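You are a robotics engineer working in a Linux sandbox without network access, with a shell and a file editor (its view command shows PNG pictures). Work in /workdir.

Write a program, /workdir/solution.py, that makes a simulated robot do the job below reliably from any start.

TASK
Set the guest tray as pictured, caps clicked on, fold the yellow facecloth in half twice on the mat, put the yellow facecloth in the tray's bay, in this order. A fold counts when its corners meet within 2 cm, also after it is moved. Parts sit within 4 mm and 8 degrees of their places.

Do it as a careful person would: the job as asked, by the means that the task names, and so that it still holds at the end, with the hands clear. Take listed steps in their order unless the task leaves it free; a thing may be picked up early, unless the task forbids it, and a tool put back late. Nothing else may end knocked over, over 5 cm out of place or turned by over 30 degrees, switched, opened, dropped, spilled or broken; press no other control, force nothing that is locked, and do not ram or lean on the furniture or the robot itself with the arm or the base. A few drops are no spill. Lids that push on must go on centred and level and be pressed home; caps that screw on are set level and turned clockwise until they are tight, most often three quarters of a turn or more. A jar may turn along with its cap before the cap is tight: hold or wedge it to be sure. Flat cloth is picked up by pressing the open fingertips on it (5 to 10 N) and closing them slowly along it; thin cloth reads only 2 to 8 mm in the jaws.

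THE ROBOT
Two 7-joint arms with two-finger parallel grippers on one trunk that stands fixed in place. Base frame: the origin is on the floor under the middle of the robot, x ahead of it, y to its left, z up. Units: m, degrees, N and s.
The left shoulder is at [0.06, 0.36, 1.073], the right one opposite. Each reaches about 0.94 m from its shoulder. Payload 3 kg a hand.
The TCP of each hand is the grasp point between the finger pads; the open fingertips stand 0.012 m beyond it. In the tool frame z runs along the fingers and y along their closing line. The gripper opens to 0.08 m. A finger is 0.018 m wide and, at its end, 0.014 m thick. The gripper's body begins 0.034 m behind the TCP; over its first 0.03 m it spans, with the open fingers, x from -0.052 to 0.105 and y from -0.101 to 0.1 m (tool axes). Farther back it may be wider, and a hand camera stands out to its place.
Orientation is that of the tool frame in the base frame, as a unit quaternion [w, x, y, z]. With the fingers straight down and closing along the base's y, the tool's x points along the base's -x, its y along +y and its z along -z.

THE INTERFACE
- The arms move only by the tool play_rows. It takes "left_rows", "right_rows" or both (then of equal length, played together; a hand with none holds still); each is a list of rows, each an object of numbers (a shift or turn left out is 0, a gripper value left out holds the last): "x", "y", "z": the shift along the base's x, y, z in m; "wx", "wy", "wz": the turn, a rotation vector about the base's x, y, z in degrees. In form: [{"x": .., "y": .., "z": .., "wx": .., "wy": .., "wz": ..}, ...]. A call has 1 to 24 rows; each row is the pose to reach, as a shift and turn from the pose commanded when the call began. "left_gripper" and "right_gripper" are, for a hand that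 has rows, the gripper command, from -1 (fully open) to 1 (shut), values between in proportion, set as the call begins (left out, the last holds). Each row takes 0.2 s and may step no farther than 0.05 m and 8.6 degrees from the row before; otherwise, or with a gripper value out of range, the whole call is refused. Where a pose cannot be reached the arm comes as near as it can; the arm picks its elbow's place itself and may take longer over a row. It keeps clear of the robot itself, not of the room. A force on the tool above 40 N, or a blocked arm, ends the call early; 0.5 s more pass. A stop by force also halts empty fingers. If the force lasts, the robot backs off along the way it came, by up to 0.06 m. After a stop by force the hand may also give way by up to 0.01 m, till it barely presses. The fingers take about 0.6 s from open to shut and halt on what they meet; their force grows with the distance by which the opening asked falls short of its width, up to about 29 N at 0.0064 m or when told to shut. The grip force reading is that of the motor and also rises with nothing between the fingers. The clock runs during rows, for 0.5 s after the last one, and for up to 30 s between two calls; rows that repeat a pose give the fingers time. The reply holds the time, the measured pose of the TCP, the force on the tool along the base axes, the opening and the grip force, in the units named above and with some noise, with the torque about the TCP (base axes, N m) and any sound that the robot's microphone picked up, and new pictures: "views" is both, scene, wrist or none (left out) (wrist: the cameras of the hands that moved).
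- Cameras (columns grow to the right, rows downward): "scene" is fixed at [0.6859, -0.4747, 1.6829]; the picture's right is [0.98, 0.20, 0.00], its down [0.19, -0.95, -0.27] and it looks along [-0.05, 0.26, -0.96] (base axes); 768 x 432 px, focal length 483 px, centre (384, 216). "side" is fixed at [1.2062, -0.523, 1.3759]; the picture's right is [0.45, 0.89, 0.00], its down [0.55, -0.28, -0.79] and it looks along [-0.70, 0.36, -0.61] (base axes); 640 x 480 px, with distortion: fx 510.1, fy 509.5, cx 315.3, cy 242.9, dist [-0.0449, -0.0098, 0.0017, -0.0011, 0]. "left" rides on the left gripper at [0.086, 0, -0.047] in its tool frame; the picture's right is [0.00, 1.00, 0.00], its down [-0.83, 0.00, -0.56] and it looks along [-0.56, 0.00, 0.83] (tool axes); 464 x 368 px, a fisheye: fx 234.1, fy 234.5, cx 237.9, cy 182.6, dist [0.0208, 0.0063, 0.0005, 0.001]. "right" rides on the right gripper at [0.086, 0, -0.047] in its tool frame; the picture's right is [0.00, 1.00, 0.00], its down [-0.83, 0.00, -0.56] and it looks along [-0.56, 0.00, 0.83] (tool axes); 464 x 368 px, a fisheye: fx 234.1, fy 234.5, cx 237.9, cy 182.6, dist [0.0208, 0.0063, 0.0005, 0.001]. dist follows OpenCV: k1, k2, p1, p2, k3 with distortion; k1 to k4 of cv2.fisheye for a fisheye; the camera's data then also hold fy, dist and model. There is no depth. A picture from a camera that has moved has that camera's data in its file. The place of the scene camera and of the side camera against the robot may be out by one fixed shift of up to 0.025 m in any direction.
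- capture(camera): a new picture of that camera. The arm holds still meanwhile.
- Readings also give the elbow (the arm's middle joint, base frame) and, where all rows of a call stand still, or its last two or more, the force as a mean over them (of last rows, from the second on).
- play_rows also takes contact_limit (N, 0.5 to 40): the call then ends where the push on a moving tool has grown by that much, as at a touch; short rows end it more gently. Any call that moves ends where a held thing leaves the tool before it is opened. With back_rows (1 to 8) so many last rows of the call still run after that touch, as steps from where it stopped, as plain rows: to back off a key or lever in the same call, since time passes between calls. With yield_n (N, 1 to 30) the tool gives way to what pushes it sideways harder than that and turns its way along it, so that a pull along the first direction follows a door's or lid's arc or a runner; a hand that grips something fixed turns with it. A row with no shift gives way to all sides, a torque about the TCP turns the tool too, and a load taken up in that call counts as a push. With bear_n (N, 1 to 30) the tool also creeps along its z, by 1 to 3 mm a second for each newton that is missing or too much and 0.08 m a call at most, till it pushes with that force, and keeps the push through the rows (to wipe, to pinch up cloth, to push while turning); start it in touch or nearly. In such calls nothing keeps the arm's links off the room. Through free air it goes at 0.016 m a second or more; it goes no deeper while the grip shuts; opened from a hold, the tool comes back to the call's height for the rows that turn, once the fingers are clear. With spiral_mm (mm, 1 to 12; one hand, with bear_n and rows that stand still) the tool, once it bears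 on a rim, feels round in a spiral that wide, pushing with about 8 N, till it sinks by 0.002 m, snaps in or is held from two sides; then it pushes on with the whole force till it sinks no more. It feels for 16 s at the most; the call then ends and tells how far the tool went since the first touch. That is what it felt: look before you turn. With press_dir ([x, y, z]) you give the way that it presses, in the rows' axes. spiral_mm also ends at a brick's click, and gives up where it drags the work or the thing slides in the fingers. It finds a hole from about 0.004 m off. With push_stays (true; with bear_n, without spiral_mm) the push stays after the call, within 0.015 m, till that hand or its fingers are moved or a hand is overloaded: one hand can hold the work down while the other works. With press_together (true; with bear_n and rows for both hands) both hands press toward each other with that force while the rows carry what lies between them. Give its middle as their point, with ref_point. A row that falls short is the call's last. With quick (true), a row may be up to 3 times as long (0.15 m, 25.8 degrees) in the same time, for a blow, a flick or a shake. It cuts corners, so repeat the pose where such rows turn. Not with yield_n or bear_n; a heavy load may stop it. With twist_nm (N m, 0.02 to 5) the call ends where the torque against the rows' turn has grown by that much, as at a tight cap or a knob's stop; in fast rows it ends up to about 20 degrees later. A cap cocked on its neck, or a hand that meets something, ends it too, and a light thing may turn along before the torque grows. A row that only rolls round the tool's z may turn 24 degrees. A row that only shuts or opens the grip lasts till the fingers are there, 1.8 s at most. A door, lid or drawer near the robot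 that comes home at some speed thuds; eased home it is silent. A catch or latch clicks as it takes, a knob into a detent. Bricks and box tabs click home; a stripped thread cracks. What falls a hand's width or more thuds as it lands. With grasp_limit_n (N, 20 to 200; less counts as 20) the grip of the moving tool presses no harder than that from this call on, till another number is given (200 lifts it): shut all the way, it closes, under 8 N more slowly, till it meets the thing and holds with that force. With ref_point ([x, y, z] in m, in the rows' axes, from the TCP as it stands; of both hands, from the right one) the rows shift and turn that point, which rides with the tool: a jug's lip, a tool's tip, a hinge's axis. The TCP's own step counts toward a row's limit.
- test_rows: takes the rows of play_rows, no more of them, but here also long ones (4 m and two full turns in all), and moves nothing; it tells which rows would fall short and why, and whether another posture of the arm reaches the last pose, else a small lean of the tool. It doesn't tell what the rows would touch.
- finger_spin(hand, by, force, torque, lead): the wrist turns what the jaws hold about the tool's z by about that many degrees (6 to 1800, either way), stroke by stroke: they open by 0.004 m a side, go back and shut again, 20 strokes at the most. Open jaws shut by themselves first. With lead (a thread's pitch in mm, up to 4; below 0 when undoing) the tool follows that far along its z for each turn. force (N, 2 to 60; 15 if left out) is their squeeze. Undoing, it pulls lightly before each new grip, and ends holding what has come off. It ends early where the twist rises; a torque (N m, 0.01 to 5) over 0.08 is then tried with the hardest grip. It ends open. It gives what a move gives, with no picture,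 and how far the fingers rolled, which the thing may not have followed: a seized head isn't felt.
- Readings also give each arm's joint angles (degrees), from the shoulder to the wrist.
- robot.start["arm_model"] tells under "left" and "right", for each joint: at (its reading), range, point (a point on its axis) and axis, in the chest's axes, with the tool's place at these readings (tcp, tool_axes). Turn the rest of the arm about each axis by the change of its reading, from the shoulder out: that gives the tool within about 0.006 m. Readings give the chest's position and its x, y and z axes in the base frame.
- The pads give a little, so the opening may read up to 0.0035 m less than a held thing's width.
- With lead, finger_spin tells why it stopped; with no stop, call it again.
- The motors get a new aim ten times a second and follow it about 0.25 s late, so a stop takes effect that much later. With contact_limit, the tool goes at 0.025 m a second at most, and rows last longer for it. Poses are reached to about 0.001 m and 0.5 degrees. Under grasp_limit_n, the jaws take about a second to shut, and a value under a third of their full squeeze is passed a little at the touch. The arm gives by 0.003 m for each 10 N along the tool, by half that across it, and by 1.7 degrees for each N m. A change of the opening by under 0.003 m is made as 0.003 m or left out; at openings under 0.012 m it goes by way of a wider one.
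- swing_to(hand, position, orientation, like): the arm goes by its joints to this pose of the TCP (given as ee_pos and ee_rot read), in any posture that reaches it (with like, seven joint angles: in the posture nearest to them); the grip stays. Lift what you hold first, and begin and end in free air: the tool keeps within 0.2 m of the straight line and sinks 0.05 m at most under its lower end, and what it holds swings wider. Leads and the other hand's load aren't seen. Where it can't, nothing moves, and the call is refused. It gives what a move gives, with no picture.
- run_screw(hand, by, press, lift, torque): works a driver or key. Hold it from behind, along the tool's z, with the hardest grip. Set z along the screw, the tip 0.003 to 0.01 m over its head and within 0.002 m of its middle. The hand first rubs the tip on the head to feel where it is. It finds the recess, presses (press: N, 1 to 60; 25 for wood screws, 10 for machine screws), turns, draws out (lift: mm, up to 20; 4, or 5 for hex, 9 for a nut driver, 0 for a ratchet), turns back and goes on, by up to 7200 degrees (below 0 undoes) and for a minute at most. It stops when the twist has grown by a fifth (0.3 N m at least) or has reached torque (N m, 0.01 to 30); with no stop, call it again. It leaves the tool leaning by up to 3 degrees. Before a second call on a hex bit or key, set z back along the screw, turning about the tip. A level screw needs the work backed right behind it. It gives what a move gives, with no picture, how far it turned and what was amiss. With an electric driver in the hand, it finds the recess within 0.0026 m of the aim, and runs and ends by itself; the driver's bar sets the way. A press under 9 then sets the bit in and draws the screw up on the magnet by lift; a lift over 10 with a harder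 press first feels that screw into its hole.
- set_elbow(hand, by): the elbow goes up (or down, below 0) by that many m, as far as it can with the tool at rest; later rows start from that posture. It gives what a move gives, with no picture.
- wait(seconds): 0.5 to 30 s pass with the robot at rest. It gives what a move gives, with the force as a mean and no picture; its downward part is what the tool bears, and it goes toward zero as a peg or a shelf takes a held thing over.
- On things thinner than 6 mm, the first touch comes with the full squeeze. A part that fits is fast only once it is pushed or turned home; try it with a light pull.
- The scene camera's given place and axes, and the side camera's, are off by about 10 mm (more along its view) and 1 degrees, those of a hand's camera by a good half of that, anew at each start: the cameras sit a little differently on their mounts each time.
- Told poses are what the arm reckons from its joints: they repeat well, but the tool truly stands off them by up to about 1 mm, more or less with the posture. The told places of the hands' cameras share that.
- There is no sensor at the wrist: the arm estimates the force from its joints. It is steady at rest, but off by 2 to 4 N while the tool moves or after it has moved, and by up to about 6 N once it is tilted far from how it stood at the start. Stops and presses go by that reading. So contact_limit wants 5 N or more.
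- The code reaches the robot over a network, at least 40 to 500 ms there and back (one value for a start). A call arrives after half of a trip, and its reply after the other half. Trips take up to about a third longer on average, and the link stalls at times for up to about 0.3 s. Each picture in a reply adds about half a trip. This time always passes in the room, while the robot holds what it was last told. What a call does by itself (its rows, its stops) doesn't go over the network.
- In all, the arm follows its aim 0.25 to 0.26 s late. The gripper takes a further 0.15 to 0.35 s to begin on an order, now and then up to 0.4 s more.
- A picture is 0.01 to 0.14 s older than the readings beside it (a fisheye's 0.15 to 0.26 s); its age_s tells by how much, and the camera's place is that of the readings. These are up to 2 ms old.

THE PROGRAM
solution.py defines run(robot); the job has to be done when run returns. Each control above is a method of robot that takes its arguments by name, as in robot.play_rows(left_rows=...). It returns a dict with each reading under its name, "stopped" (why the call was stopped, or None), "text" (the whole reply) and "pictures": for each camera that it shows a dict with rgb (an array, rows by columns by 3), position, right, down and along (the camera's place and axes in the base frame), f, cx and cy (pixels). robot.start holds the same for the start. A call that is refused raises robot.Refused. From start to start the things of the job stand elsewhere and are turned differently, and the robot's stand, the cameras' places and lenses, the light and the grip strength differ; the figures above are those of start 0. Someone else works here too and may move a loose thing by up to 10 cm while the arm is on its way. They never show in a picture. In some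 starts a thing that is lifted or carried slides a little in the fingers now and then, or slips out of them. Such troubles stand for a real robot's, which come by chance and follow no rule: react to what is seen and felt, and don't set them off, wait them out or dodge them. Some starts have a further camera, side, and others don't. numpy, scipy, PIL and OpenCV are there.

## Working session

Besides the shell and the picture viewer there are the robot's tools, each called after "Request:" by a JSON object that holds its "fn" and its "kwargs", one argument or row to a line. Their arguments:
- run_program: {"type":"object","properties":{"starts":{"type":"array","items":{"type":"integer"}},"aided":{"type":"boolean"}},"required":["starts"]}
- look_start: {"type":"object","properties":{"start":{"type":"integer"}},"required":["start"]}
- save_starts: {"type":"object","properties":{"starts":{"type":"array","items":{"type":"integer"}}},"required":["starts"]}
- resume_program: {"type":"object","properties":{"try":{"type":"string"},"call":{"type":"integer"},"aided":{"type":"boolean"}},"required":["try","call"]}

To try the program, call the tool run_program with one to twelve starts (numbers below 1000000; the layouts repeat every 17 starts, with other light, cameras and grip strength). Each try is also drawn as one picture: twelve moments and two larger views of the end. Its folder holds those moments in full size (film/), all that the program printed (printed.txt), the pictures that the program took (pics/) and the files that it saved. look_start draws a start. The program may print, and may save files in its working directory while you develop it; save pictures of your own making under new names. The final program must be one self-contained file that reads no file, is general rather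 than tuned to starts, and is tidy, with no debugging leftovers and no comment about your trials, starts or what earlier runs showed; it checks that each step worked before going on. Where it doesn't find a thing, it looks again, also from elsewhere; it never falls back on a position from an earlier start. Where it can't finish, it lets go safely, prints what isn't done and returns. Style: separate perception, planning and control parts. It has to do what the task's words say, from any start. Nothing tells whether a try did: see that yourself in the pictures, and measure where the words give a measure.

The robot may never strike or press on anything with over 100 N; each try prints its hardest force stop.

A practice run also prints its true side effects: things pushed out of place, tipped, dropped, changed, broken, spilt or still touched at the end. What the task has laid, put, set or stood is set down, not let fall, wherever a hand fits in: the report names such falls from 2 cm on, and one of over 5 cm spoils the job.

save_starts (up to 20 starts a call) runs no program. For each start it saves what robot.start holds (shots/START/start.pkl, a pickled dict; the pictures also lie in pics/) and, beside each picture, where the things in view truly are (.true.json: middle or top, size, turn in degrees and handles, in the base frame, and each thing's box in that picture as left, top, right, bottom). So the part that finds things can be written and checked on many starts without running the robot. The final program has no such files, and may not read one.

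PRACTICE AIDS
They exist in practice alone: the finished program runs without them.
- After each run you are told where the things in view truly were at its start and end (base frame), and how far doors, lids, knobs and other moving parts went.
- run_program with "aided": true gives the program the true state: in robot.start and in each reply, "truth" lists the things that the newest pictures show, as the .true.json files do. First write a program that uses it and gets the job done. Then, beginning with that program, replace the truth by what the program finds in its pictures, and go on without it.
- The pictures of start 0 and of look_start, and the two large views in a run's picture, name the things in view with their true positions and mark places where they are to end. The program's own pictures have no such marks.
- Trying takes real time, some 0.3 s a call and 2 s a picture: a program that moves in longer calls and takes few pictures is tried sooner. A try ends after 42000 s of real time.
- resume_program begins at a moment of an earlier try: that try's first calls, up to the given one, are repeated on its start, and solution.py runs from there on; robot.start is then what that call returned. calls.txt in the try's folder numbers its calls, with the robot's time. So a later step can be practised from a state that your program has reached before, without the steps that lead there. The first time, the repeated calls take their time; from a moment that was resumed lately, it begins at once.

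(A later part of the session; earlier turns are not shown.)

```bash
cd /workdir && cat src/d_cloth.py src/e_plan.py src/e_plan2.py
```

```text
# ======================================================================================
# Perception: the cloth
# ======================================================================================

CLOTH_SIDE, CLOTH_THICKNESS = 0.25, 0.005
CLOTH_CHART = Chart((-0.3, -0.3), (0.32, 0.26), 0.001)


@dataclass
class Tip:
    """A point that stands out of the cloth's outline; its merit tells how like a true corner it is."""
    xy: np.ndarray
    inward: float
    merit: float


class ClothSight:
    """The cloth as seen from straight above."""

    def __init__(self, view, z=0.009):
        self.view = view
        near = cv2.dilate(cloth_mask(view).astype(np.uint8), disc(10))
        yellow = cv2.morphologyEx(near * (view.likeness("yellow") > 0.55), cv2.MORPH_CLOSE, disc(9))
        on_mat = silhouette(view, resample(rectangle(*MAT_HALF - 0.006, MAT_TOP), 0.02))
        not_green = ((view.chroma[..., 0] - view.grey[0] > -0.05) & (view.light > 3.3)) | (view.light > 5.4)
        body = cv2.morphologyEx(np.where(on_mat, near * not_green, yellow), cv2.MORPH_OPEN, disc(1)) > 0
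        self.mask = cv2.erode((CLOTH_CHART.of(view, body, z) > 0.5).astype(np.uint8), disc(3)) > 0
        pale = cv2.morphologyEx((body & (view.likeness("yellow") < 0.45)).astype(np.uint8), cv2.MORPH_OPEN, disc(2))
        self.stripes = CLOTH_CHART.of(view, pale, z) > 0.5
        self.area = self.mask.sum() * CLOTH_CHART.cell ** 2
        contours = cv2.findContours(self.mask.astype(np.uint8), cv2.RETR_EXTERNAL, cv2.CHAIN_APPROX_NONE)[0]
        self.outline = np.zeros((0, 2))
        if contours:
            cells = ndimage.gaussian_filter1d(max(contours, key=len)[::-1, 0].astype(float), 1.5, axis=0, mode="wrap")
            self.outline = resample(CLOTH_CHART.low + cells * CLOTH_CHART.cell, 0.003)

    def covers(self, xy):
        cells = np.moveaxis((np.asarray(xy) - CLOTH_CHART.low)[..., ::-1] / CLOTH_CHART.cell, -1, 0)
        return ndimage.map_coordinates(self.mask, cells, order=0)

    def _bend(self, span):
        """How sharply the outline turns at each point, taken over that span to either side."""
        step = round(span / length(self.outline[1] - self.outline[0]))
        before, after = self.outline - np.roll(self.outline, step, 0), np.roll(self.outline, -step, 0) - self.outline
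        turn = np.arctan2(after[:, 1], after[:, 0]) - np.arctan2(before[:, 1], before[:, 0])
        return wrap(np.degrees(turn)), after - before

    @cached_property
    def tips(self):
        (sharp, _), (broad, inward) = self._bend(0.009), self._bend(0.03)
        strength = sharp + broad
        stripes = CLOTH_CHART.xy[self.stripes]
        tips = []
        for k in np.flatnonzero((strength == ndimage.maximum_filter1d(strength, 15, mode="wrap")) & (broad > 25)):
            reach = np.linalg.norm(stripes - self.outline[k], axis=1)
            striped = min(np.sum((reach > 0.02) & (reach < 0.055)) / 400, 1) - min(np.sum(reach < 0.015) / 60, 1)
            merit = min(sharp[k], 85) / 85 + min(broad[k], 90) / 90 + 0.6 * striped - 1.5
            tips.append(Tip(self.outline[k], heading(inward[k]), merit))
        return tips

    def is_flat(self):
        corners = self.corners
        sides, diagonals = (np.linalg.norm(corners - np.roll(corners, k, 0), axis=1) for k in (1, 2))
        return (self.area > 0.93 * CLOTH_SIDE ** 2 and np.abs(sides - CLOTH_SIDE).max() < 0.013
                and diagonals.min() > np.sqrt(2) * CLOTH_SIDE - 0.02)

    @cached_property
    def corners(self):
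        """The corners of the largest quadrilateral in the outline, anticlockwise."""
        hull = cv2.convexHull(self.outline.astype(np.float32))[:, 0]
        box = cv2.boxPoints(cv2.minAreaRect(hull))
        middle = box.mean(0)
        return np.array([hull[np.argmax((hull - middle) @ (corner - middle))] for corner in box], float)


# ======================================================================================
# Planning: reach, clearance and grasps
# ======================================================================================

FINGERTIP = 0.012
CAMERA_IN_HAND, CAMERA_ALONG = np.array([0.086, 0.0, -0.047]), np.array([-0.563, 0.0, 0.826])
WRIST_BEHIND, WRIST_ASIDE, WRIST_RADIUS = 0.207, 0.088, 0.07
CRAMPED_STRETCH, LEAST_STRETCH, EASY_STRETCH, FULL_STRETCH = 0.25, 0.38, 0.71, 0.7185
WRIST_TURN = (-100.0, 198.0)
HANDED = {"left": -1, "right": 1}
LANE_EDGE = -0.018
BOARD = np.array([[x, BOARD_FOOT + s * np.sin(np.radians(BOARD_LEAN)), s * np.cos(np.radians(BOARD_LEAN))]
                  for x in np.linspace(*BOARD_SPAN, 24) for s in np.linspace(0, BOARD_LENGTH, 33)])


def viewpoint(xy, height, yaw, pitch):
    """The hand pose whose camera looks at a spot on the table from that height."""
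    axes = Frame.of_hand(pose((0, 0), 0, yaw, pitch)).axes
    along = axes @ CAMERA_ALONG
    position = np.array([*xy, 0]) + along * height / along[2] - axes @ CAMERA_IN_HAND
    return pose(position, position[2], yaw, pitch)


@dataclass
class Arm:
    """Where an arm can take its hand."""
    shoulder: np.ndarray
    side: str = "right"

    def outward(self, point):
        return heading(point[:2] - self.shoulder[:2])

    def wrist(self, hand_pose):
        hand = Frame.of_hand(hand_pose)
        toward = hand.local(self.shoulder)[:2]
        return hand([*toward * WRIST_ASIDE / length(toward), -WRIST_BEHIND])

    def stretch(self, hand_pose):
        return length(self.wrist(hand_pose) - self.shoulder)

    def wound(self, hand_pose):
        """The same pose with its yaw in the wrist's range, or None if the wrist cannot turn there."""
        low, high = sorted(HANDED[self.side] * np.array(WRIST_TURN))
        turn = wrap(hand_pose[3] - self.outward(hand_pose), (low + high) / 2)
        if not low <= turn <= high:
            return None
        return np.array([*hand_pose[:3], self.outward(hand_pose) + turn, *hand_pose[4:]])

    def looking_at(self, xy, height, turn, pitch):
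        """A viewpoint with the hand turned by that much from outward, or less if that would cramp the arm."""
        for turn in np.linspace(turn, 0, 10):
            hand_pose = viewpoint(xy, height, self.outward(np.array(xy)) + turn, pitch)
            if self.stretch(hand_pose) > LEAST_STRETCH:
                break
        return self.within_reach(hand_pose)

    def eased(self, hand_pose):
        """The pose, leaning toward the shoulder or away from it if the arm would be cramped or stretched."""
        way = direction(self.outward(hand_pose) - hand_pose[3])
        lean = np.array([0, 0, 0, 0, *way]) * (-1 if self.stretch(hand_pose) < LEAST_STRETCH else 1)
        for degrees in range(0, 40, 2):
            if CRAMPED_STRETCH < self.stretch(hand_pose + degrees * lean) < EASY_STRETCH - 0.02:
                break
        return hand_pose + degrees * lean

    def within_reach(self, hand_pose):
        """The pose, drawn in toward the shoulder if the arm is too short for it."""
        inward = pose(-0.005 * direction(self.outward(hand_pose)), 0, 0)
        while self.stretch(hand_pose) > FULL_STRETCH:
            hand_pose = hand_pose + inward
        return hand_pose


def hand_boxes(opening):
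    """The hand as boxes (low corner, high corner) in the tool frame, with y folded over."""
    gap = opening / 2
    return np.array([[[-0.009, gap, -0.004], [0.009, gap + 0.014, FINGERTIP]],
                     [[-0.01, gap, -0.012], [0.01, gap + 0.02, -0.004]],
                     [[-0.01, gap, -0.034], [0.01, gap + 0.027, -0.012]],
                     [[-0.052, 0.0, -0.11], [0.105, 0.101, -0.034]],
                     [[-0.06, 0.0, -0.26], [0.06, 0.06, -0.11]]])


def clearance(arm, hand_pose, opening, points):
    """The gap between the hand or wrist and the nearest of the points; negative where they overlap."""
    if not len(points):
        return np.inf
    local = Frame.of_hand(hand_pose).local(points)
    local[:, 1] = np.abs(local[:, 1])
    boxes = hand_boxes(opening)[:, :, None]
    hand = np.maximum(boxes[:, 0] - local, local - boxes[:, 1]).max(axis=2).min()
    return min(hand, np.linalg.norm(points - arm.wrist(hand_pose), axis=1).min() - WRIST_RADIUS)


def lowest_points(hand_pose):
    """How far the fingertips and the hand's body reach below the TCP."""
    down = -Frame.of_hand(hand_pose).axes[2]
    boxes = hand_boxes(0.0) * down
    return boxes.max(axis=1).sum(axis=1)[[0, 3]]


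def fixtures(scene):
    return np.vstack([BOARD, scene.tray(np.vstack(TRAY_RIMS)), scene.clutter])


def obstacles(scene, without=()):
    parts = [frame(part.shape.skin) for part, frame in scene.frames().items() if part not in without]
    return np.vstack([fixtures(scene), *parts])


@dataclass(frozen=True)
class Grasp:
    """A way to hold a part: the hand's pose in the part's frame, and the jaws' opening and final width.

    A fitting grasp leaves the part free to go into its place in the tray.
    """
    pose: np.ndarray
    opening: float
    width: float
    fitting: bool
    cost: float = 0.0
    skew: float = 0.0

    def on(self, frame):
        return np.array([*frame(self.pose[:3]), frame.yaw + self.pose[3] + self.skew, *self.pose[4:]])

    def held(self):
        """The part's frame in the tool frame."""
        return Frame.of_hand(self.pose).inverse()


GRIP_HEIGHT = {BOTTLE: 0.055, CAP: 0.0165, POT: 0.036, LID: 0.017, DISH: 0.0245, REST: 0.0185, SOAP: 0.0185}


def upright_grasps(shape):
    """Grasps from straight above, as (spot, height, yaw, width, margins of the opening, fitting)."""
    height = GRIP_HEIGHT[shape]
    if shape.is_round:
        return [((0, 0), height, yaw, 2 * shape.radius, (0.022, 0.012), True) for yaw in range(0, 360, 15)]
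    long, short = shape.half
    grasps = []
    for turn in (0, 180):
        grasps.append(((0, 0), height, 90 + turn, 2 * long, (0.016, 0.009), True))
        grasps.append(((0, 0), 0.0155, 90 + turn, 2 * long, (0.016, 0.009), False))
        for x in (0.0, 0.012 - long, long - 0.012):
            grasps.append(((x, 0), 0.0155, turn, 2 * short, (0.022, 0.009), False))
            if shape.hollow:
                grasps += [((0.75 * x, side * (short - 0.0015)), 0.018, turn, 0.003, (0.01,), False) for side in (-1, 1)]
    return grasps


def grasps_of(shape):
    """All grasps of a shape: also leaning ones, which reach farther, and skewed ones, which turn it as they shut."""
    grasps = []
    for spot, height, yaw, width, margins, fitting in upright_grasps(shape):
        for pitch in (0, -15, -25, -35, -45, 15):
            leaning = pose(spot, height, yaw, pitch)
            leaning[2] = max(height, lowest_points(leaning)[0] + 0.0015)
            if leaning[2] < lowest_points(leaning)[1] + 0.004:
                continue
            cost = abs(pitch) / 15 + 40 * length(spot)
            grasps += [Grasp(leaning, min(width + margin, 0.08), width, fitting and not pitch, cost + 0.7 * k)
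                       for k, margin in enumerate(margins)]
            if shape is REST and pitch < 0:
                grasps += [Grasp(leaning, min(width + 0.03, 0.08), width, False, cost + 3, skew) for skew in (-18, 18)]
    return grasps


GRASPS = {shape: grasps_of(shape) for shape in GRIP_HEIGHT}


@dataclass
class Move:
    """Take a part with a grasp and put it at a frame: into its place, or aside."""
    part: Part
    grasp: Grasp
    goal: Frame
    final: bool


class Planner:
    """Chooses grasps, places to put things and routes for one arm."""

    def __init__(self, scene, arm):
        self.scene, self.arm = scene, arm

    def strain(self, hand_pose, opening, points, least=0.0015):
        """The cost of a hand pose: higher when it is tight or stretched, infinite when it will not do."""
        hand_pose = self.arm.wound(hand_pose)
        if hand_pose is None or not CRAMPED_STRETCH - 0.02 < (stretch := self.arm.stretch(hand_pose)) < FULL_STRETCH:
            return np.inf
        gap = clearance(self.arm, hand_pose, opening, points)
        if gap < least:
            return np.inf
        turn = abs(hand_pose[3] - self.arm.outward(hand_pose) - 45)
        return 200 * max(0.009 - gap, 0) + 400 * max(stretch - EASY_STRETCH, 0) + turn / 150

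    def _best_goal(self, part, grasp, goals, points, least):
        costs = [self.strain(Grasp(grasp.pose, 0, 0, False).on(goal), grasp.width + 0.007, points, least) for goal in goals]
        return min(costs), goals[int(np.argmin(costs))]

    def _picks(self, part, grasps, points):
        """The grasps that can be made where the part stands, the easiest first."""
        costs = [(grasp.cost + self.strain(grasp.on(self.scene.loose[part]), grasp.opening, points), k)
                 for k, grasp in enumerate(grasps)]
        return [(cost, grasps[k]) for cost, k in sorted(costs) if np.isfinite(cost)]

    def into_place(self, part):
        """Moves that take the part straight to its place, the easiest first."""
        points = obstacles(self.scene, [part])
        around_place = obstacles(self.scene, [part, part.base, part.base and part.base.base])
        place = self.scene.place_of(part)
        goals = [place @ Frame.level(0, 0, 0, yaw) for yaw in (range(0, 360, 15) if part.shape.is_round else (0, 180))]
        moves = []
        for cost, grasp in self._picks(part, [grasp for grasp in GRASPS[part.shape] if grasp.fitting], points)[:6]:
            extra, goal = self._best_goal(part, grasp, goals, around_place, -0.001)
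            if np.isfinite(extra):
                moves.append((cost + extra, Move(part, grasp, goal, True)))
        return [move for _, move in sorted(moves, key=lambda entry: entry[0])]

    def free_spots(self, part, keep_out=lambda xy: False):
        """Spots on the table with room all round, the nearest to the part first."""
        points = np.vstack([obstacles(self.scene, [part])[len(BOARD):], self.scene.cloth])[::3, :2]
        spots = [xy for xy in Chart((0.2, TABLE_FRONT + 0.07), (0.5, 0.1), 0.02).xy.reshape(-1, 2)
                 if not self.scene.over_tray(xy, 0.03) and not keep_out(xy)
                 and self.arm.stretch(pose(xy, 0.02, 0)) < EASY_STRETCH - 0.04]
        room = [np.linalg.norm(points - xy, axis=1).min() - part.shape.radius for xy in spots]
        costs = [length(xy - self.scene.loose[part].xy) + 6 * max(0.055 - gap, 0) for xy, gap in zip(spots, room)]
        return [spots[k] for k in np.argsort(costs) if room[k] > 0.012]

    def aside(self, part, keep_out=lambda xy: False):
        """Moves that put the part on a free spot in easy reach."""
        points = obstacles(self.scene, [part])
        spots = self.free_spots(part, keep_out)[:40:2]
        moves = []
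        for _, grasp in self._picks(part, GRASPS[part.shape], points)[:4]:
            yaw = self.scene.loose[part].yaw
            yaws = [yaw + turn for turn in (0, -30, 30)] if part.shape.is_round else [wrap(0, yaw, 180), wrap(90, yaw, 180)]
            for xy in spots:
                cost, goal = self._best_goal(part, grasp, [Frame.level(*xy, 0, yaw) for yaw in yaws], points, 0.006)
                if np.isfinite(cost):
                    moves.append(Move(part, grasp, goal, False))
                    break
        return moves

    def unblock(self, part):
        """Moves that put aside another part which is in the way of taking this one."""
        others = {other: frame(other.shape.skin) for other, frame in self.scene.loose.items() if other is not part}
        choices = []
        for cost, grasp in self._picks(part, GRASPS[part.shape], obstacles(self.scene, self.scene.loose))[:40]:
            hand_pose = grasp.on(self.scene.loose[part])
            blockers = [other for other, skin in others.items() if clearance(self.arm, hand_pose, grasp.opening, skin) < 0.002]
            choices.append((cost + 4 * len(blockers), blockers))
        near = self.scene.loose[part].xy
        for _, blockers in sorted(choices, key=lambda choice: choice[0]):
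            for other in blockers:
                if moves := self.aside(other, lambda xy: length(xy - near) < 0.16 or abs(xy[1] - near[1]) < 0.09):
                    return moves
        return []

    def route(self, start, goal, opening, load=None):
        """A way up, across and down, no higher than the hand and its load (part, frame in the tool) need."""
        part, held = load or (None, None)
        points = np.vstack([obstacles(self.scene, [part]), self.scene.cloth])
        for height in np.arange(max(start[2], goal[2]), 0.5, 0.008):
            first, last = at_height(start, height), at_height(goal, height)
            way = [self.arm.within_reach(step) for step in line(first, last, steps_between(first, last))]
            closely = [step for a, b in zip([first] + way, way) for step in line(a, b, 3)]
            if all(self._passes(step, opening, points, part, held) for step in closely):
                break
        return [first] * bool(height > start[2]) + way + [goal] * bool(height > goal[2])

    def _passes(self, hand_pose, opening, points, part, held):
        if part is not None:
            skin = Frame.of_hand(hand_pose)(held(part.shape.skin))
            middle = skin[:, :2].mean(0)
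            near = np.linalg.norm(points[:, :2] - middle, axis=1) < np.linalg.norm(skin[:, :2] - middle, axis=1).max() + 0.008
            if near.any() and points[near, 2].max() > skin[:, 2].min() - 0.004:
                return False
        return clearance(self.arm, hand_pose, opening, points) > 0.004

    def parking(self, cloth):
        """Where to take a heap with that footprint, and where to leave it clear of the tray's lane."""
        middle = cloth.mean(0)
        yaw = wrap(heading(np.linalg.svd(cloth - middle, full_matrices=False)[2][0]), 0, 180)
        local = Frame.level(*middle, 0, yaw).local(np.column_stack([cloth, 0 * cloth[:, 0]]))
        waist = np.array([0, np.median(local[np.abs(local[:, 0]) < 0.02, 1]), 0])
        parts = np.array([frame.xy for frame in self.scene.loose.values()] + [[1.0, 0.0]])

        def cost(goal):
            xy = goal(local - waist)[:, :2]
            crowding = max(0.05 - np.linalg.norm(xy[:, None] - parts, axis=2).min(), 0)
            return (3 * max(xy[:, 1].max() - LANE_EDGE + 0.02, 0) + 3 * crowding + max(TABLE_FRONT - xy[:, 1].min(), 0)
                    + max(TABLE_END - xy[:, 0].min(), 0) + 0.1 * length(goal.xy - [-0.02, -0.1]))

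        goals = [Frame.level(x, y, 0, turn) for x in np.arange(-0.08, 0.01, 0.01) for y in np.arange(-0.14, -0.07, 0.01)
                 for turn in range(-20, 21, 5)]
        return Frame.level(*middle, 0, yaw) @ Frame.level(*waist, 0), min(goals, key=cost)


# ======================================================================================
# Planning: the cloth
# ======================================================================================

PINCH_OPENING, PINCH_HEIGHT, OVER_CLOTH = 0.05, 0.016, 0.11
LEAST_SPAN, EDGE_SPAN = 0.15, 0.24
SPREAD_MIDDLE = np.array([0.008, -0.018])
LAY_FROM, LAY_TO = np.array([0.2, -0.018, 0.29]), np.array([-0.1, -0.018, 0.032])
LAY_FROM_ONE, LAY_TO_ONE = (0.24, -0.15), (-0.12, 0.09)


def side_by_side(middle, z, course, span):
    """Both hands with their cameras outward; course is the heading from the right to the left one."""
    half = span / 2 * direction(course)
    return {"left": pose(middle + half, z, course - 180), "right": pose(middle - half, z, course)}


def distance_to_segment(point, start, end):
    share = np.clip((point - start) @ (end - start) / length(end - start) ** 2, 0, 1)
    return length(start + share * (end - start) - point)


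class ClothPlanner:
    """Chooses where the hands pinch the cloth, and the ways they carry it. A station is a pose for each hand."""

    def __init__(self, scene, arms):
        self.scene, self.arms = scene, arms
        self.chance = np.random.default_rng(0)

    def eased(self, stations):
        """The stations as a route for each hand."""
        return {side: [self.arms[side].eased(station[side]) for station in stations] for side in stations[0]}

    def pinch(self, side, xy, yaw):
        """The cost and the pose of a pinch at that spot, leaning if the room or the reach asks for it."""
        planner, points = Planner(self.scene, self.arms[side]), obstacles(self.scene)
        for pitch in (0, -12, 12, -24, 24):
            hand_pose = pose(xy, PINCH_HEIGHT, yaw, pitch)
            cost = planner.strain(hand_pose, PINCH_OPENING, points, 0.005)
            if np.isfinite(cost) and abs(self.arms[side].wound(hand_pose)[3] - yaw) < 1:
                return (cost + abs(pitch) / 8) / 10, hand_pose
        return np.inf, None

    @staticmethod
    def spot(sight, tip, yaw):
        """The spot nearest to a tip where both fingers press on cloth with the table under it, and how far off it is."""
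        cells = Chart(tip.xy - 0.08, tip.xy + 0.08, 0.002).xy.reshape(-1, 2)
        cells = cells[np.all(cells > np.array([TABLE_END, TABLE_FRONT]) + 0.028, axis=1) & (cells[:, 0] < MAT_HALF[0] + 0.005)]
        cells = cells[sight.covers(cells)]
        pads = Frame.level(0, 0, 0, yaw)(rectangle(0.007, PINCH_OPENING / 2 - 0.004, 0))[:, :2]
        costs = (np.linalg.norm(cells - tip.xy - 0.024 * direction(tip.inward), axis=1)
                 + 0.004 * np.sum(~sight.covers(cells[:, None] + pads), axis=1))
        return (cells[np.argmin(costs)], costs.min()) if len(cells) else (tip.xy, np.inf)

    def _pair(self, sight, left, right, released):
        """The cost and the poses of pinching these tips with the left and the right hand."""
        course = wrap(heading(left.xy - right.xy), 100)
        (left, left_off), (right, right_off) = (self.spot(sight, tip, course) for tip in (left, right))
        room = min(distance_to_segment(left, self.arms["right"].shoulder[:2], right),
                   distance_to_segment(right, self.arms["left"].shoulder[:2], left))
        if room < 0.125 or length(left - right) < LEAST_SPAN:
            return np.inf, None
        (left_cost, left_pose), (right_cost, right_pose) = self.pinch("left", left, course - 180), self.pinch("right", right, course)
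        cost = left_cost + right_cost + 12 * (left_off + right_off) + 5 * max(0.18 - room, 0)
        if released and max(length(left - released["left"]), length(right - released["right"])) < 0.06:
            cost += 1.0
        return cost + 30 * max(length(left - right) - EDGE_SPAN, 0), {"left": left_pose, "right": right_pose}

    def opening_grips(self, sight, doubt, released):
        """Pinches that may open the cloth up, the likeliest first: two corners of one edge if such show, else one tip.

        The two spots that the hands have just released would only give the same heap again.
        """
        merits = sorted(((tip.merit + doubt * self.chance.normal(), k) for k, tip in enumerate(sight.tips)), reverse=True)
        tips = [(merit, sight.tips[k]) for merit, k in merits[:6]]
        choices = []
        for merit, tip in tips:
            for other_merit, other in tips:
                if length(tip.xy - other.xy) > LEAST_SPAN:
                    cost, poses = self._pair(sight, tip, other, released)
                    choices.append((cost - merit - other_merit, poses))
            for yaw in range(0, 180, 30):
                xy, off = self.spot(sight, tip, yaw)
                cost, hand_pose = self.pinch("right", xy, yaw)
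                choices.append((cost + 12 * off - merit + 0.6, {"right": hand_pose}))
        return [poses for cost, poses in sorted(choices, key=lambda choice: choice[0]) if np.isfinite(cost)]

    def hanging(self, poses):
        """The route that lifts the pinched cloth clear and brings it to where it is laid down from."""
        if len(poses) == 1:
            return self.eased([{"right": at_height(poses["right"], 0.2)}, {"right": pose(LAY_FROM_ONE, 0.37, 135)}])
        left, right = poses["left"][:2], poses["right"][:2]
        middle, course = (left + right) / 2, wrap(heading(left - right), 100)
        span = np.clip(0.9 * length(left - right), LEAST_SPAN, EDGE_SPAN - 0.03)
        return self.eased([side_by_side(middle + (LAY_FROM[:2] - middle) * k ** 2, LAY_FROM[2] * k ** 0.6, course + (90 - course) * k, span)
                           for k in (0.2, 0.4, 0.6, 0.8, 1)])

    def stretching(self, span):
        return self.eased([side_by_side(LAY_FROM[:2], LAY_FROM[2], 90, span)])

    def laying(self, span=None):
        """The route that lays the hanging cloth down, drawing it along a little; from one hand if there is no span."""
        if span is None:
            return self.eased([{"right": step} for step in line(pose(LAY_FROM_ONE, 0.37, 135), pose(LAY_TO_ONE, 0.032, 135), 4)])
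        return self.eased([side_by_side(step[:2], step[2], 90, span) for step in line(LAY_FROM, LAY_TO, 4)])
```

```bash
cd /workdir && cat src/f_rig.py src/g_worker.py src/i_cloth.py exp/fold1.py
```

```text
# ======================================================================================
# Control: the arms
# ======================================================================================

FULL_OPENING = 0.08
ROWS_PER_CALL = 20


class Rig:
    """Both arms and the cameras, addressed in the bench frame."""

    def __init__(self, robot):
        self.robot = robot
        self.reading = robot.start
        self.bench = Frame.level(0, 0, 0, 0)
        self.mounts, self.greys = {}, {}
        self._aims = {}

    def shoulder(self, side):
        chest = Frame(np.array(self.reading["chest position"]), np.array(self.reading["chest axes"]).T)
        return self.bench.local(chest(self.robot.start["arm_model"][side]["point"][0]))

    def frame(self, side):
        w, x, y, z = self.reading[side + "_ee_rot"]
        axes = Rotation.from_quat([x, y, z, w]).as_matrix()
        return self.bench.inverse() @ Frame(np.array(self.reading[side + "_ee_pos"]), axes)

    def pose(self, side):
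        """The measured pose, its yaw unwound as far as the wrist is."""
        frame = self.frame(side)
        outward = heading(frame.origin - self.shoulder(side))
        return frame.hand_pose(outward - HANDED[side] * self.reading[side + "_joint angles"][6])

    def width(self, side):
        return self.reading[side + "_gripper_width"]

    def force(self, side):
        return np.array(self.reading[side + "_force"]) @ self.bench.axes

    def look(self, camera):
        picture = self.robot.capture(camera=camera)["pictures"][camera]
        return View(picture, self.bench, self.mounts.get(camera), self.greys.get(camera))

    def _aim(self, side):
        """The frame that the hand was last told to take, in the bench frame."""
        return self.bench.inverse() @ self._aims[side] if side in self._aims else self.frame(side)

    def _rows(self, side, poses):
        rows, first = [], self._aim(side)
        for goal in map(Frame.of_hand, poses):
            turn = Rotation.from_matrix(goal.axes @ first.axes.T).as_rotvec(degrees=True)
            values = [*self.bench.axes @ (goal.origin - first.origin), *self.bench.axes @ turn]
            rows.append(dict(zip(("x", "y", "z", "wx", "wy", "wz"), map(float, values))))
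        return rows

    def _call(self, paths, **arguments):
        """One call of rows; a hand that ends far from its aim is reckoned from where it stands."""
        self.reading = self.robot.play_rows(**{side + "_rows": self._rows(side, path) for side, path in paths.items()}, **arguments)
        stopped = self.reading["stopped"] or ("out of reach" if "out of reach" in self.reading["text"] else None)
        for side, path in paths.items():
            aim = Frame.of_hand(path[-1])
            miss = aim.inverse() @ self.frame(side)
            MISS(side, self.frame(side).origin - aim.origin, np.degrees(Rotation.from_matrix(miss.axes).as_rotvec()))
            self._aims[side] = self.bench @ aim
            if stopped or length(miss.origin) > 0.0025 or Rotation.from_matrix(miss.axes).magnitude() > 0.025:
                del self._aims[side]
        return stopped

    def can(self, routes):
        """Whether the hands named can go through these poses together."""
        try:
            return "fall short" not in self.robot.test_rows(**{side + "_rows": self._rows(side, route) for side, route in routes.items()})["text"]
        except self.robot.Refused as refusal:
            NOTE("refused", refusal)
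            return False

    def play(self, paths, openings=None, **options):
        """Run a list of poses for each hand named, one pose a row. Returns why it stopped, or None."""
        count = len(next(iter(paths.values())))
        size = int(np.ceil(count / np.ceil(count / ROWS_PER_CALL)))
        grips = {side + "_gripper": float(np.clip(1 - 2 * opening / FULL_OPENING, -1, 1)) for side, opening in (openings or {}).items()}
        for first in range(0, count, size):
            if stopped := self._call({side: path[first:first + size] for side, path in paths.items()}, **grips, **options):
                return stopped
        return None

    def move_both(self, routes, openings=None, step=0.04, hold=0, **options):
        """Take each hand named along straight legs through its poses, all in step."""
        now = {side: self.pose(side) for side in routes}
        paths = {side: [] for side in routes}
        for leg in zip(*routes.values()):
            count = max(steps_between(now[side], goal, step) for side, goal in zip(routes, leg))
            for side, goal in zip(routes, leg):
                paths[side] += line(now[side], goal, count)
                now[side] = goal
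        return self.play({side: path + [path[-1]] * hold for side, path in paths.items()}, openings, **options)

    def move(self, side, *route, opening=None, **options):
        return self.move_both({side: route}, None if opening is None else {side: opening}, **options)

    def stay(self, sides, rows, opening=None, **options):
        """Hold the pose for some rows, to work the fingers or to press."""
        openings = None if opening is None else {side: opening for side in sides}
        return self.play({side: [self._aim(side).hand_pose(0)] * rows for side in sides}, openings, **options)

    def grip(self, sides, opening=0.0, **options):
        """Work the fingers and wait until they have come to rest."""
        self.stay(sides, 5, opening, **options)
        for _ in range(3):
            before = [self.width(side) for side in sides]
            if all(abs(width - opening) < 0.002 and opening for width in before):
                break
            self.stay(sides, 1, **options)
            if np.allclose([self.width(side) for side in sides], before, atol=0.0005):
                break

    def heard(self, sound):
        return any(sound in entry for entry in self.reading["text"].splitlines() if entry.startswith("heard"))

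    def is_twisted(self, side):
        """Whether the arm has drifted out of its natural, elbow-up posture."""
        joints = self.reading[side + "_joint angles"]
        return abs(joints[2]) > 55 or abs(joints[4]) > 120

    def untwist(self, side):
        """Rise into free air and swing back to the natural posture."""
        now = self.pose(side)
        self.move(side, at_height(now, max(now[2], 0.2)))
        outward = heading(now[:2] - self.shoulder(side)[:2])
        yaw = wrap(now[3], outward + HANDED[side] * 50)
        goal = self.bench @ Frame.of_hand(pose(self.shoulder(side)[:2] + 0.55 * direction(outward), 0.25, yaw))
        x, y, z, w = Rotation.from_matrix(goal.axes).as_quat()
        like = [HANDED[side] * wrap(outward + self.bench.yaw), 10, 0, 120, 0, 50, HANDED[side] * (outward - yaw)]
        try:
            self.reading = self.robot.swing_to(hand=side, position=goal.origin.tolist(), orientation=[w, x, y, z], like=like)
            self._aims.pop(side, None)
        except self.robot.Refused as refusal:
            NOTE("refused", refusal)


# ======================================================================================
# Control: getting about the bench
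# ======================================================================================

HAND = "right"
LEFT_REST = np.array([0.32, 0.4, 1.1])


def find_mat(rig):
    """Set the rig's bench frame roughly, from the cameras that overlook the table."""
    cameras = ["scene"]
    for retreat in (0.0, 0.1, 0.1):
        if retreat:
            rig.move_both({side: [rig.pose(side) + [-retreat / 2, outward * retreat, retreat, 0, 0, 0]]
                           for side, outward in (("left", 1), ("right", -1))})
            cameras = list(rig.robot.start["pictures"])
        if bench := find_bench([rig.look(camera) for camera in cameras]):
            rig.bench = bench
            return
    raise Trouble("the mat and the tray were not found")


def rest_left_arm(rig):
    now = rig.pose("left")
    rest = rig.bench.local(LEFT_REST)
    rest = pose(rest, rest[2], heading(rest - rig.shoulder("left")))
    rig.move("left", at_height(now, max(now[2], 0.25)), rest)


def calibrate_hand_camera(rig):
    """Look at the mat from all sides, to learn its exact place and how the camera sits on the hand."""
    rig.move(HAND, at_height(rig.pose(HAND), max(rig.pose(HAND)[2], 0.24)))
    views = []
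    for _ in range(3):
        arm, corner = Arm(rig.shoulder(HAND)), MAT_HALF * [1, -1]
        for hand_pose in [arm.looking_at((0, 0), 0.27, -60, -30),
                          *(pose(corner, 0.125, arm.outward(corner) + turn) for turn in (-40, 50, 140)),
                          arm.looking_at((0.06, 0), 0.25, 170, -25), arm.looking_at((0, 0), 0.28, 50, -25)]:
            height = max(hand_pose[2], rig.pose(HAND)[2])
            rig.move(HAND, at_height(rig.pose(HAND), height), at_height(hand_pose, height), hand_pose, opening=FULL_OPENING, hold=1)
            views.append(rig.look(HAND))
        rig.greys[HAND] = np.median([view.grey for view in views], axis=0)
        for view in views:
            view.grey = rig.greys[HAND]
        rig.bench, rig.mounts[HAND], share = calibrate(views, rig.bench, (45, 30, 20, 12, 6, 3, 2, 2), rig.mounts.get(HAND))
        NOTE("calibrated", share)
        if share > 0.45:
            return
    raise Trouble("the mat's edge was not seen clearly enough to measure by")


class Worker:
    """The right arm at the bench: it travels over what stands there, and looks."""

    def __init__(self, rig):
        self.rig, self.scene = rig, Scene()
        self.arm = Arm(rig.shoulder(HAND))
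        self.planner = Planner(self.scene, self.arm)

    @property
    def pose(self):
        return self.rig.pose(HAND)

    def go(self, goal, opening=None, load=None):
        """Travel to a pose in free air. Returns why it stopped, or None."""
        if load is None and self.rig.is_twisted(HAND):
            self.rig.untwist(HAND)
        wound = self.arm.wound(goal)
        goal = goal if wound is None else wound
        route = self.planner.route(self.pose, goal, max(opening or 0, self.rig.width(HAND)), load)
        return self.rig.move(HAND, *route, opening=opening, hold=1)

    def rise(self, by):
        return self.rig.move(HAND, raised(self.pose, by), step=0.025, hold=1)

    def lower(self, target, limit=8):
        """Go straight down to a pose, or until something is touched. Returns the height left."""
        target = np.array([*target[:3], wrap(target[3], self.pose[3]), *target[4:]])
        if length((target - self.pose)[:2]) > 0.002 or np.abs(target - self.pose)[3:].max() > 1.5:
            self.rig.move(HAND, at_height(target, self.pose[2]), step=0.02)
        self.rig.move(HAND, target, step=0.02, contact_limit=limit)
        return self.pose[2] - target[2]

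    def look(self):
        return self.rig.look(HAND)

    def look_down(self, xy, height, turn=170, pitch=-34):
        """A picture of a spot, with the hand turned by that much from the way the arm reaches."""
        hand_pose = self.arm.looking_at(xy, height, turn, pitch)
        if self.scene.tray is None:
            self.rig.move(HAND, hand_pose, hold=1)
        else:
            self.go(hand_pose, FULL_OPENING)
        return self.look()

    def survey(self, turn=170, y=-0.1):
        """Look over the whole bench for the tray and the parts."""
        views = [self.look_down((x, y), 0.27, turn, -34 if turn > 90 else -15) for x in (0.08, 0.2, 0.33, 0.46)]
        expected = self.scene.tray.xy if self.scene.tray else TRAY_BESIDE_MAT
        if any(self.scene.see_tray(view) for view in sorted(views, key=lambda view: abs(view.frame.xy[0] - expected[0] - 0.085))):
            self.scene.survey(views)
            return True
        return False

    def find(self, parts):
        """Survey the bench until the tray and these parts are seen, from other sides if need be."""
        for turn, y in ((170, -0.1), (10, -0.06), (110, -0.02)):
            if self.survey(turn, y) and all(part in self.scene.loose for part in parts):
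                return True
        return False

    def find_tray(self):
        for turn, height in ((60, 0.26), (150, 0.3), (-20, 0.3)):
            middle = self.scene.tray([np.mean(TRAY_ENDS), -0.04, 0])[:2]
            if self.scene.see_tray(self.look_down(middle, height, wrap(turn - self.arm.outward(middle), 50), -20)):
                return
        raise Trouble("the tray was not found")

    def find_cloth(self):
        for xy, height, turn in (((0, -0.03), 0.34, 60), ((0.08, -0.03), 0.4, 0), ((0.25, -0.05), 0.36, 150)):
            if self.scene.see_cloth(self.look_down(xy, height, turn, -28)):
                return
        raise Trouble("the cloth was not found")


# ======================================================================================
# The job: spreading and folding the cloth
# ======================================================================================

PINCH_PRESS, EMPTY_WIDTH = 8, 0.0015


class Folder:
    """Opens the heap of cloth out on the mat, folds it twice and lays it in the bay."""

    def __init__(self, worker):
        self.worker, self.rig, self.scene = worker, worker.rig, worker.scene
        self.arms = {side: Arm(self.rig.shoulder(side), side) for side in HANDED}
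        self.planner = ClothPlanner(self.scene, self.arms)

    def withdraw_left(self):
        shoulder = self.arms["left"].shoulder[:2]
        now = self.rig.pose("left")
        away = pose(0.3 * shoulder / length(shoulder), 0.28, heading(-shoulder) - 45)
        if length(now[:2]) < 0.28:
            self.rig.move("left", at_height(now, max(now[2], 0.13)), self.arms["left"].eased(away))
        if self.rig.is_twisted("left"):
            self.rig.untwist("left")

    def look(self):
        """The cloth from straight above the mat."""
        self.withdraw_left()
        for middle, turn, height in ((SPREAD_MIDDLE, 50, 0.35), ((0.1, -0.05), 0, 0.42), ((-0.05, -0.1), 110, 0.42)):
            yaw = self.worker.arm.outward(np.array(middle)) + turn
            self.worker.go(self.worker.arm.within_reach(viewpoint(middle + height / 4 * direction(yaw), height, yaw, -20)), FULL_OPENING)
            view = self.worker.look()
            if self.scene.see_cloth(view):
                return ClothSight(view)
        raise Trouble("the cloth was not found")

    def approach(self, poses, height):
        return {side: [self.arms[side].eased(at_height(hand_pose, OVER_CLOTH)), at_height(hand_pose, height)] for side, hand_pose in poses.items()}

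    def pinch(self, poses, height, opening=PINCH_OPENING):
        """Come down to that height, press the open fingertips on the cloth and shut them. Tells whether all hands hold it."""
        routes = self.approach(poses, height)
        self.rig.move_both({side: route[:1] for side, route in routes.items()}, {side: opening for side in poses})
        if self.rig.move_both({side: route[1:] for side, route in routes.items()}, step=0.025):
            return False
        self.press_and_shut(poses, height)
        return self.holds(poses)

    def press_and_shut(self, sides, height):
        self.rig.stay(sides, 6 + int((height - 0.02) / 0.005), bear_n=PINCH_PRESS)
        self.rig.stay(sides, 7, 0.0, bear_n=PINCH_PRESS)
        self.rig.stay(sides, 1)
        NOTE("pinched", *[(side, self.rig.width(side), round(float(self.rig.pose(side)[2]), 4)) for side in sides])

    def pinch_again(self, poses, toward):
        """Let the hands that caught nothing pinch once more, wider and a little nearer to a spot."""
        empty = [side for side in poses if not self.holds([side])]
        inward = {side: poses[side] + pose(0.008 * direction(heading(toward - poses[side][:2])), 0, 0) for side in empty}
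        if self.rig.move_both({side: [at_height(poses[side], 0.04), at_height(inward[side], 0.036)] for side in empty},
                              {side: 0.066 for side in empty}, hold=2):
            return False
        self.press_and_shut(empty, 0.036)
        return self.holds(poses)

    def holds(self, sides):
        return all(self.rig.width(side) > EMPTY_WIDTH for side in sides)

    def release(self, sides, opening=PINCH_OPENING):
        self.rig.grip(sides, opening)
        poses = {side: self.rig.pose(side) for side in sides}
        self.rig.move_both(self.planner.eased([{side: at_height(poses[side], OVER_CLOTH) for side in sides}]), step=0.025)

    def spread(self):
        """Hang the cloth up and lay it down again until it lies flat. Returns how it is seen then."""
        released = None
        for attempt in range(10):
            NOTE("look", attempt)
            sight = self.look()
            CLOTH("sight", sight)
            if sight.is_flat() and box_distance(*sight.corners.T, MAT_HALF).max() < 0.012:
                return sight
            released = self.open_out(sight, self.planner.opening_grips(sight, min(0.03 * attempt, 0.25), released))
        raise Trouble("the cloth would not lie flat")

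    def open_out(self, sight, grips):
        """Take the first grip that the arms can manage, hang the cloth from it and lay it down across the mat.

        Returns the spots where two hands let go of it, or None.
        """
        for poses in grips[:12]:
            approach, hanging = self.approach(poses, PINCH_HEIGHT), self.planner.hanging(poses)
            if self.rig.can({side: approach[side] + hanging[side] for side in poses}):
                break
        else:
            return None
        NOTE("grip", *[(side, p.round(3).tolist()) for side, p in poses.items()])
        if self.pinch(poses, 0.05) or (not self.holds(poses) and self.pinch_again(poses, sight.outline.mean(0))):
            self.rig.move_both(hanging)
            span = None
            if len(poses) == 2:
                taut = self.rig.move_both(self.planner.stretching(EDGE_SPAN), step=0.005, contact_limit=5)
                span = length((self.rig.pose("left") - self.rig.pose("right"))[:2]) - 0.006
                NOTE("span", span, bool(taut), self.rig.width("left"), self.rig.width("right"))
            CLOTH("hang")
            self.rig.move_both(self.planner.laying(span), step=0.03)
        released = {side: self.rig.pose(side)[:2] for side in poses}
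        self.release(poses)
        return released if len(poses) == 2 else None
def tc(R,rig): return rig.bench.local(R.truth['yellow facecloth']['own_corners'])
def run(robot):
    R=Rec(robot); rig=Rig(R); HOOK(R,rig)
    find_mat(rig); rest_left_arm(rig); calibrate_hand_camera(rig)
    w=Worker(rig); t=TraySetter(w); f=Folder(w)
    import os; rng=np.random.default_rng(int(os.getcwd().split('start')[-1]))
    try:
        w.scene.expect_tray(TRAY_BESIDE_MAT,0)
        t.park_cloth()
        for trial in range(3):
            if R.last['clock']>360: break
            f.spread()
            C=tc(R,rig); far=np.argsort(-C[:,0])[:2]; far=far[np.argsort(-C[far,1])]
            course=heading(C[far[0]]-C[far[1]]); u=direction(course); n=direction(course+90)
            op=float(rng.choice([.044,.052])); over=float(rng.choice([-.007,-.004,-.001])); side=float(rng.choice([.008,.014])); press=8; wipe=float(rng.choice([0,.04]))
            d=op/2+over
            poses={'left':f.planner.pinch('left',C[far[0],:2]+n*d-u*side,course-180)[1],'right':f.planner.pinch('right',C[far[1],:2]+n*d+u*side,course)[1]}
            if poses['left'] is None or poses['right'] is None: log('> nopose'); break
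            ok=f.pinch(poses,.026,op); W=[rig.width(s) for s in poses]; C1=tc(R,rig)
            rel=lambda C:[np.round(1000*np.array([(C[k,:2]-rig.pose(s)[:2])@n,(C[k,:2]-rig.pose(s)[:2])@u*sg,C[k,2]]),0).tolist() for k,s,sg in zip(far,poses,(1,-1))]
            st=[{s:pose(p[:2]+n*.075*(1-np.cos(a)),.02+.01*a/np.pi+.085*np.sin(a),p[3]) for s,p in poses.items()} for a in np.linspace(0,np.pi,9)[1:]]
            rig.move_both(f.planner.eased(st),step=.02,hold=1); r1=rel(tc(R,rig)); H={s:rig.pose(s) for s in poses}
            rig.grip(poses,.03); r2=rel(tc(R,rig))
            rig.move_both(f.planner.eased([{s:H[s]+[*n*wipe,.008,0,0,0] for s in poses},{s:H[s]+[*n*wipe,.08,0,0,0] for s in poses}]),step=.02)
            NOTE('folded',trial); f.look(); C2=tc(R,rig)
            r3=[np.round(1000*np.array([(C2[k,:2]-H[s][:2])@n,(C2[k,:2]-H[s][:2])@u*sg,C2[k,2]]),0).tolist() for k,s,sg in zip(far,poses,(1,-1))]
            log('> TRIAL op %d over %d side %d press %d wipe %d'%(op*1000,over*1000,side*1000,press,wipe*1000),'w',W,'held',r1,'open',r2,'end',r3,'base moved',np.round(1000*np.abs(np.delete(C2-C,far,0)).max()))
    except Trouble as e: log('TROUBLE',e); print(e)
```

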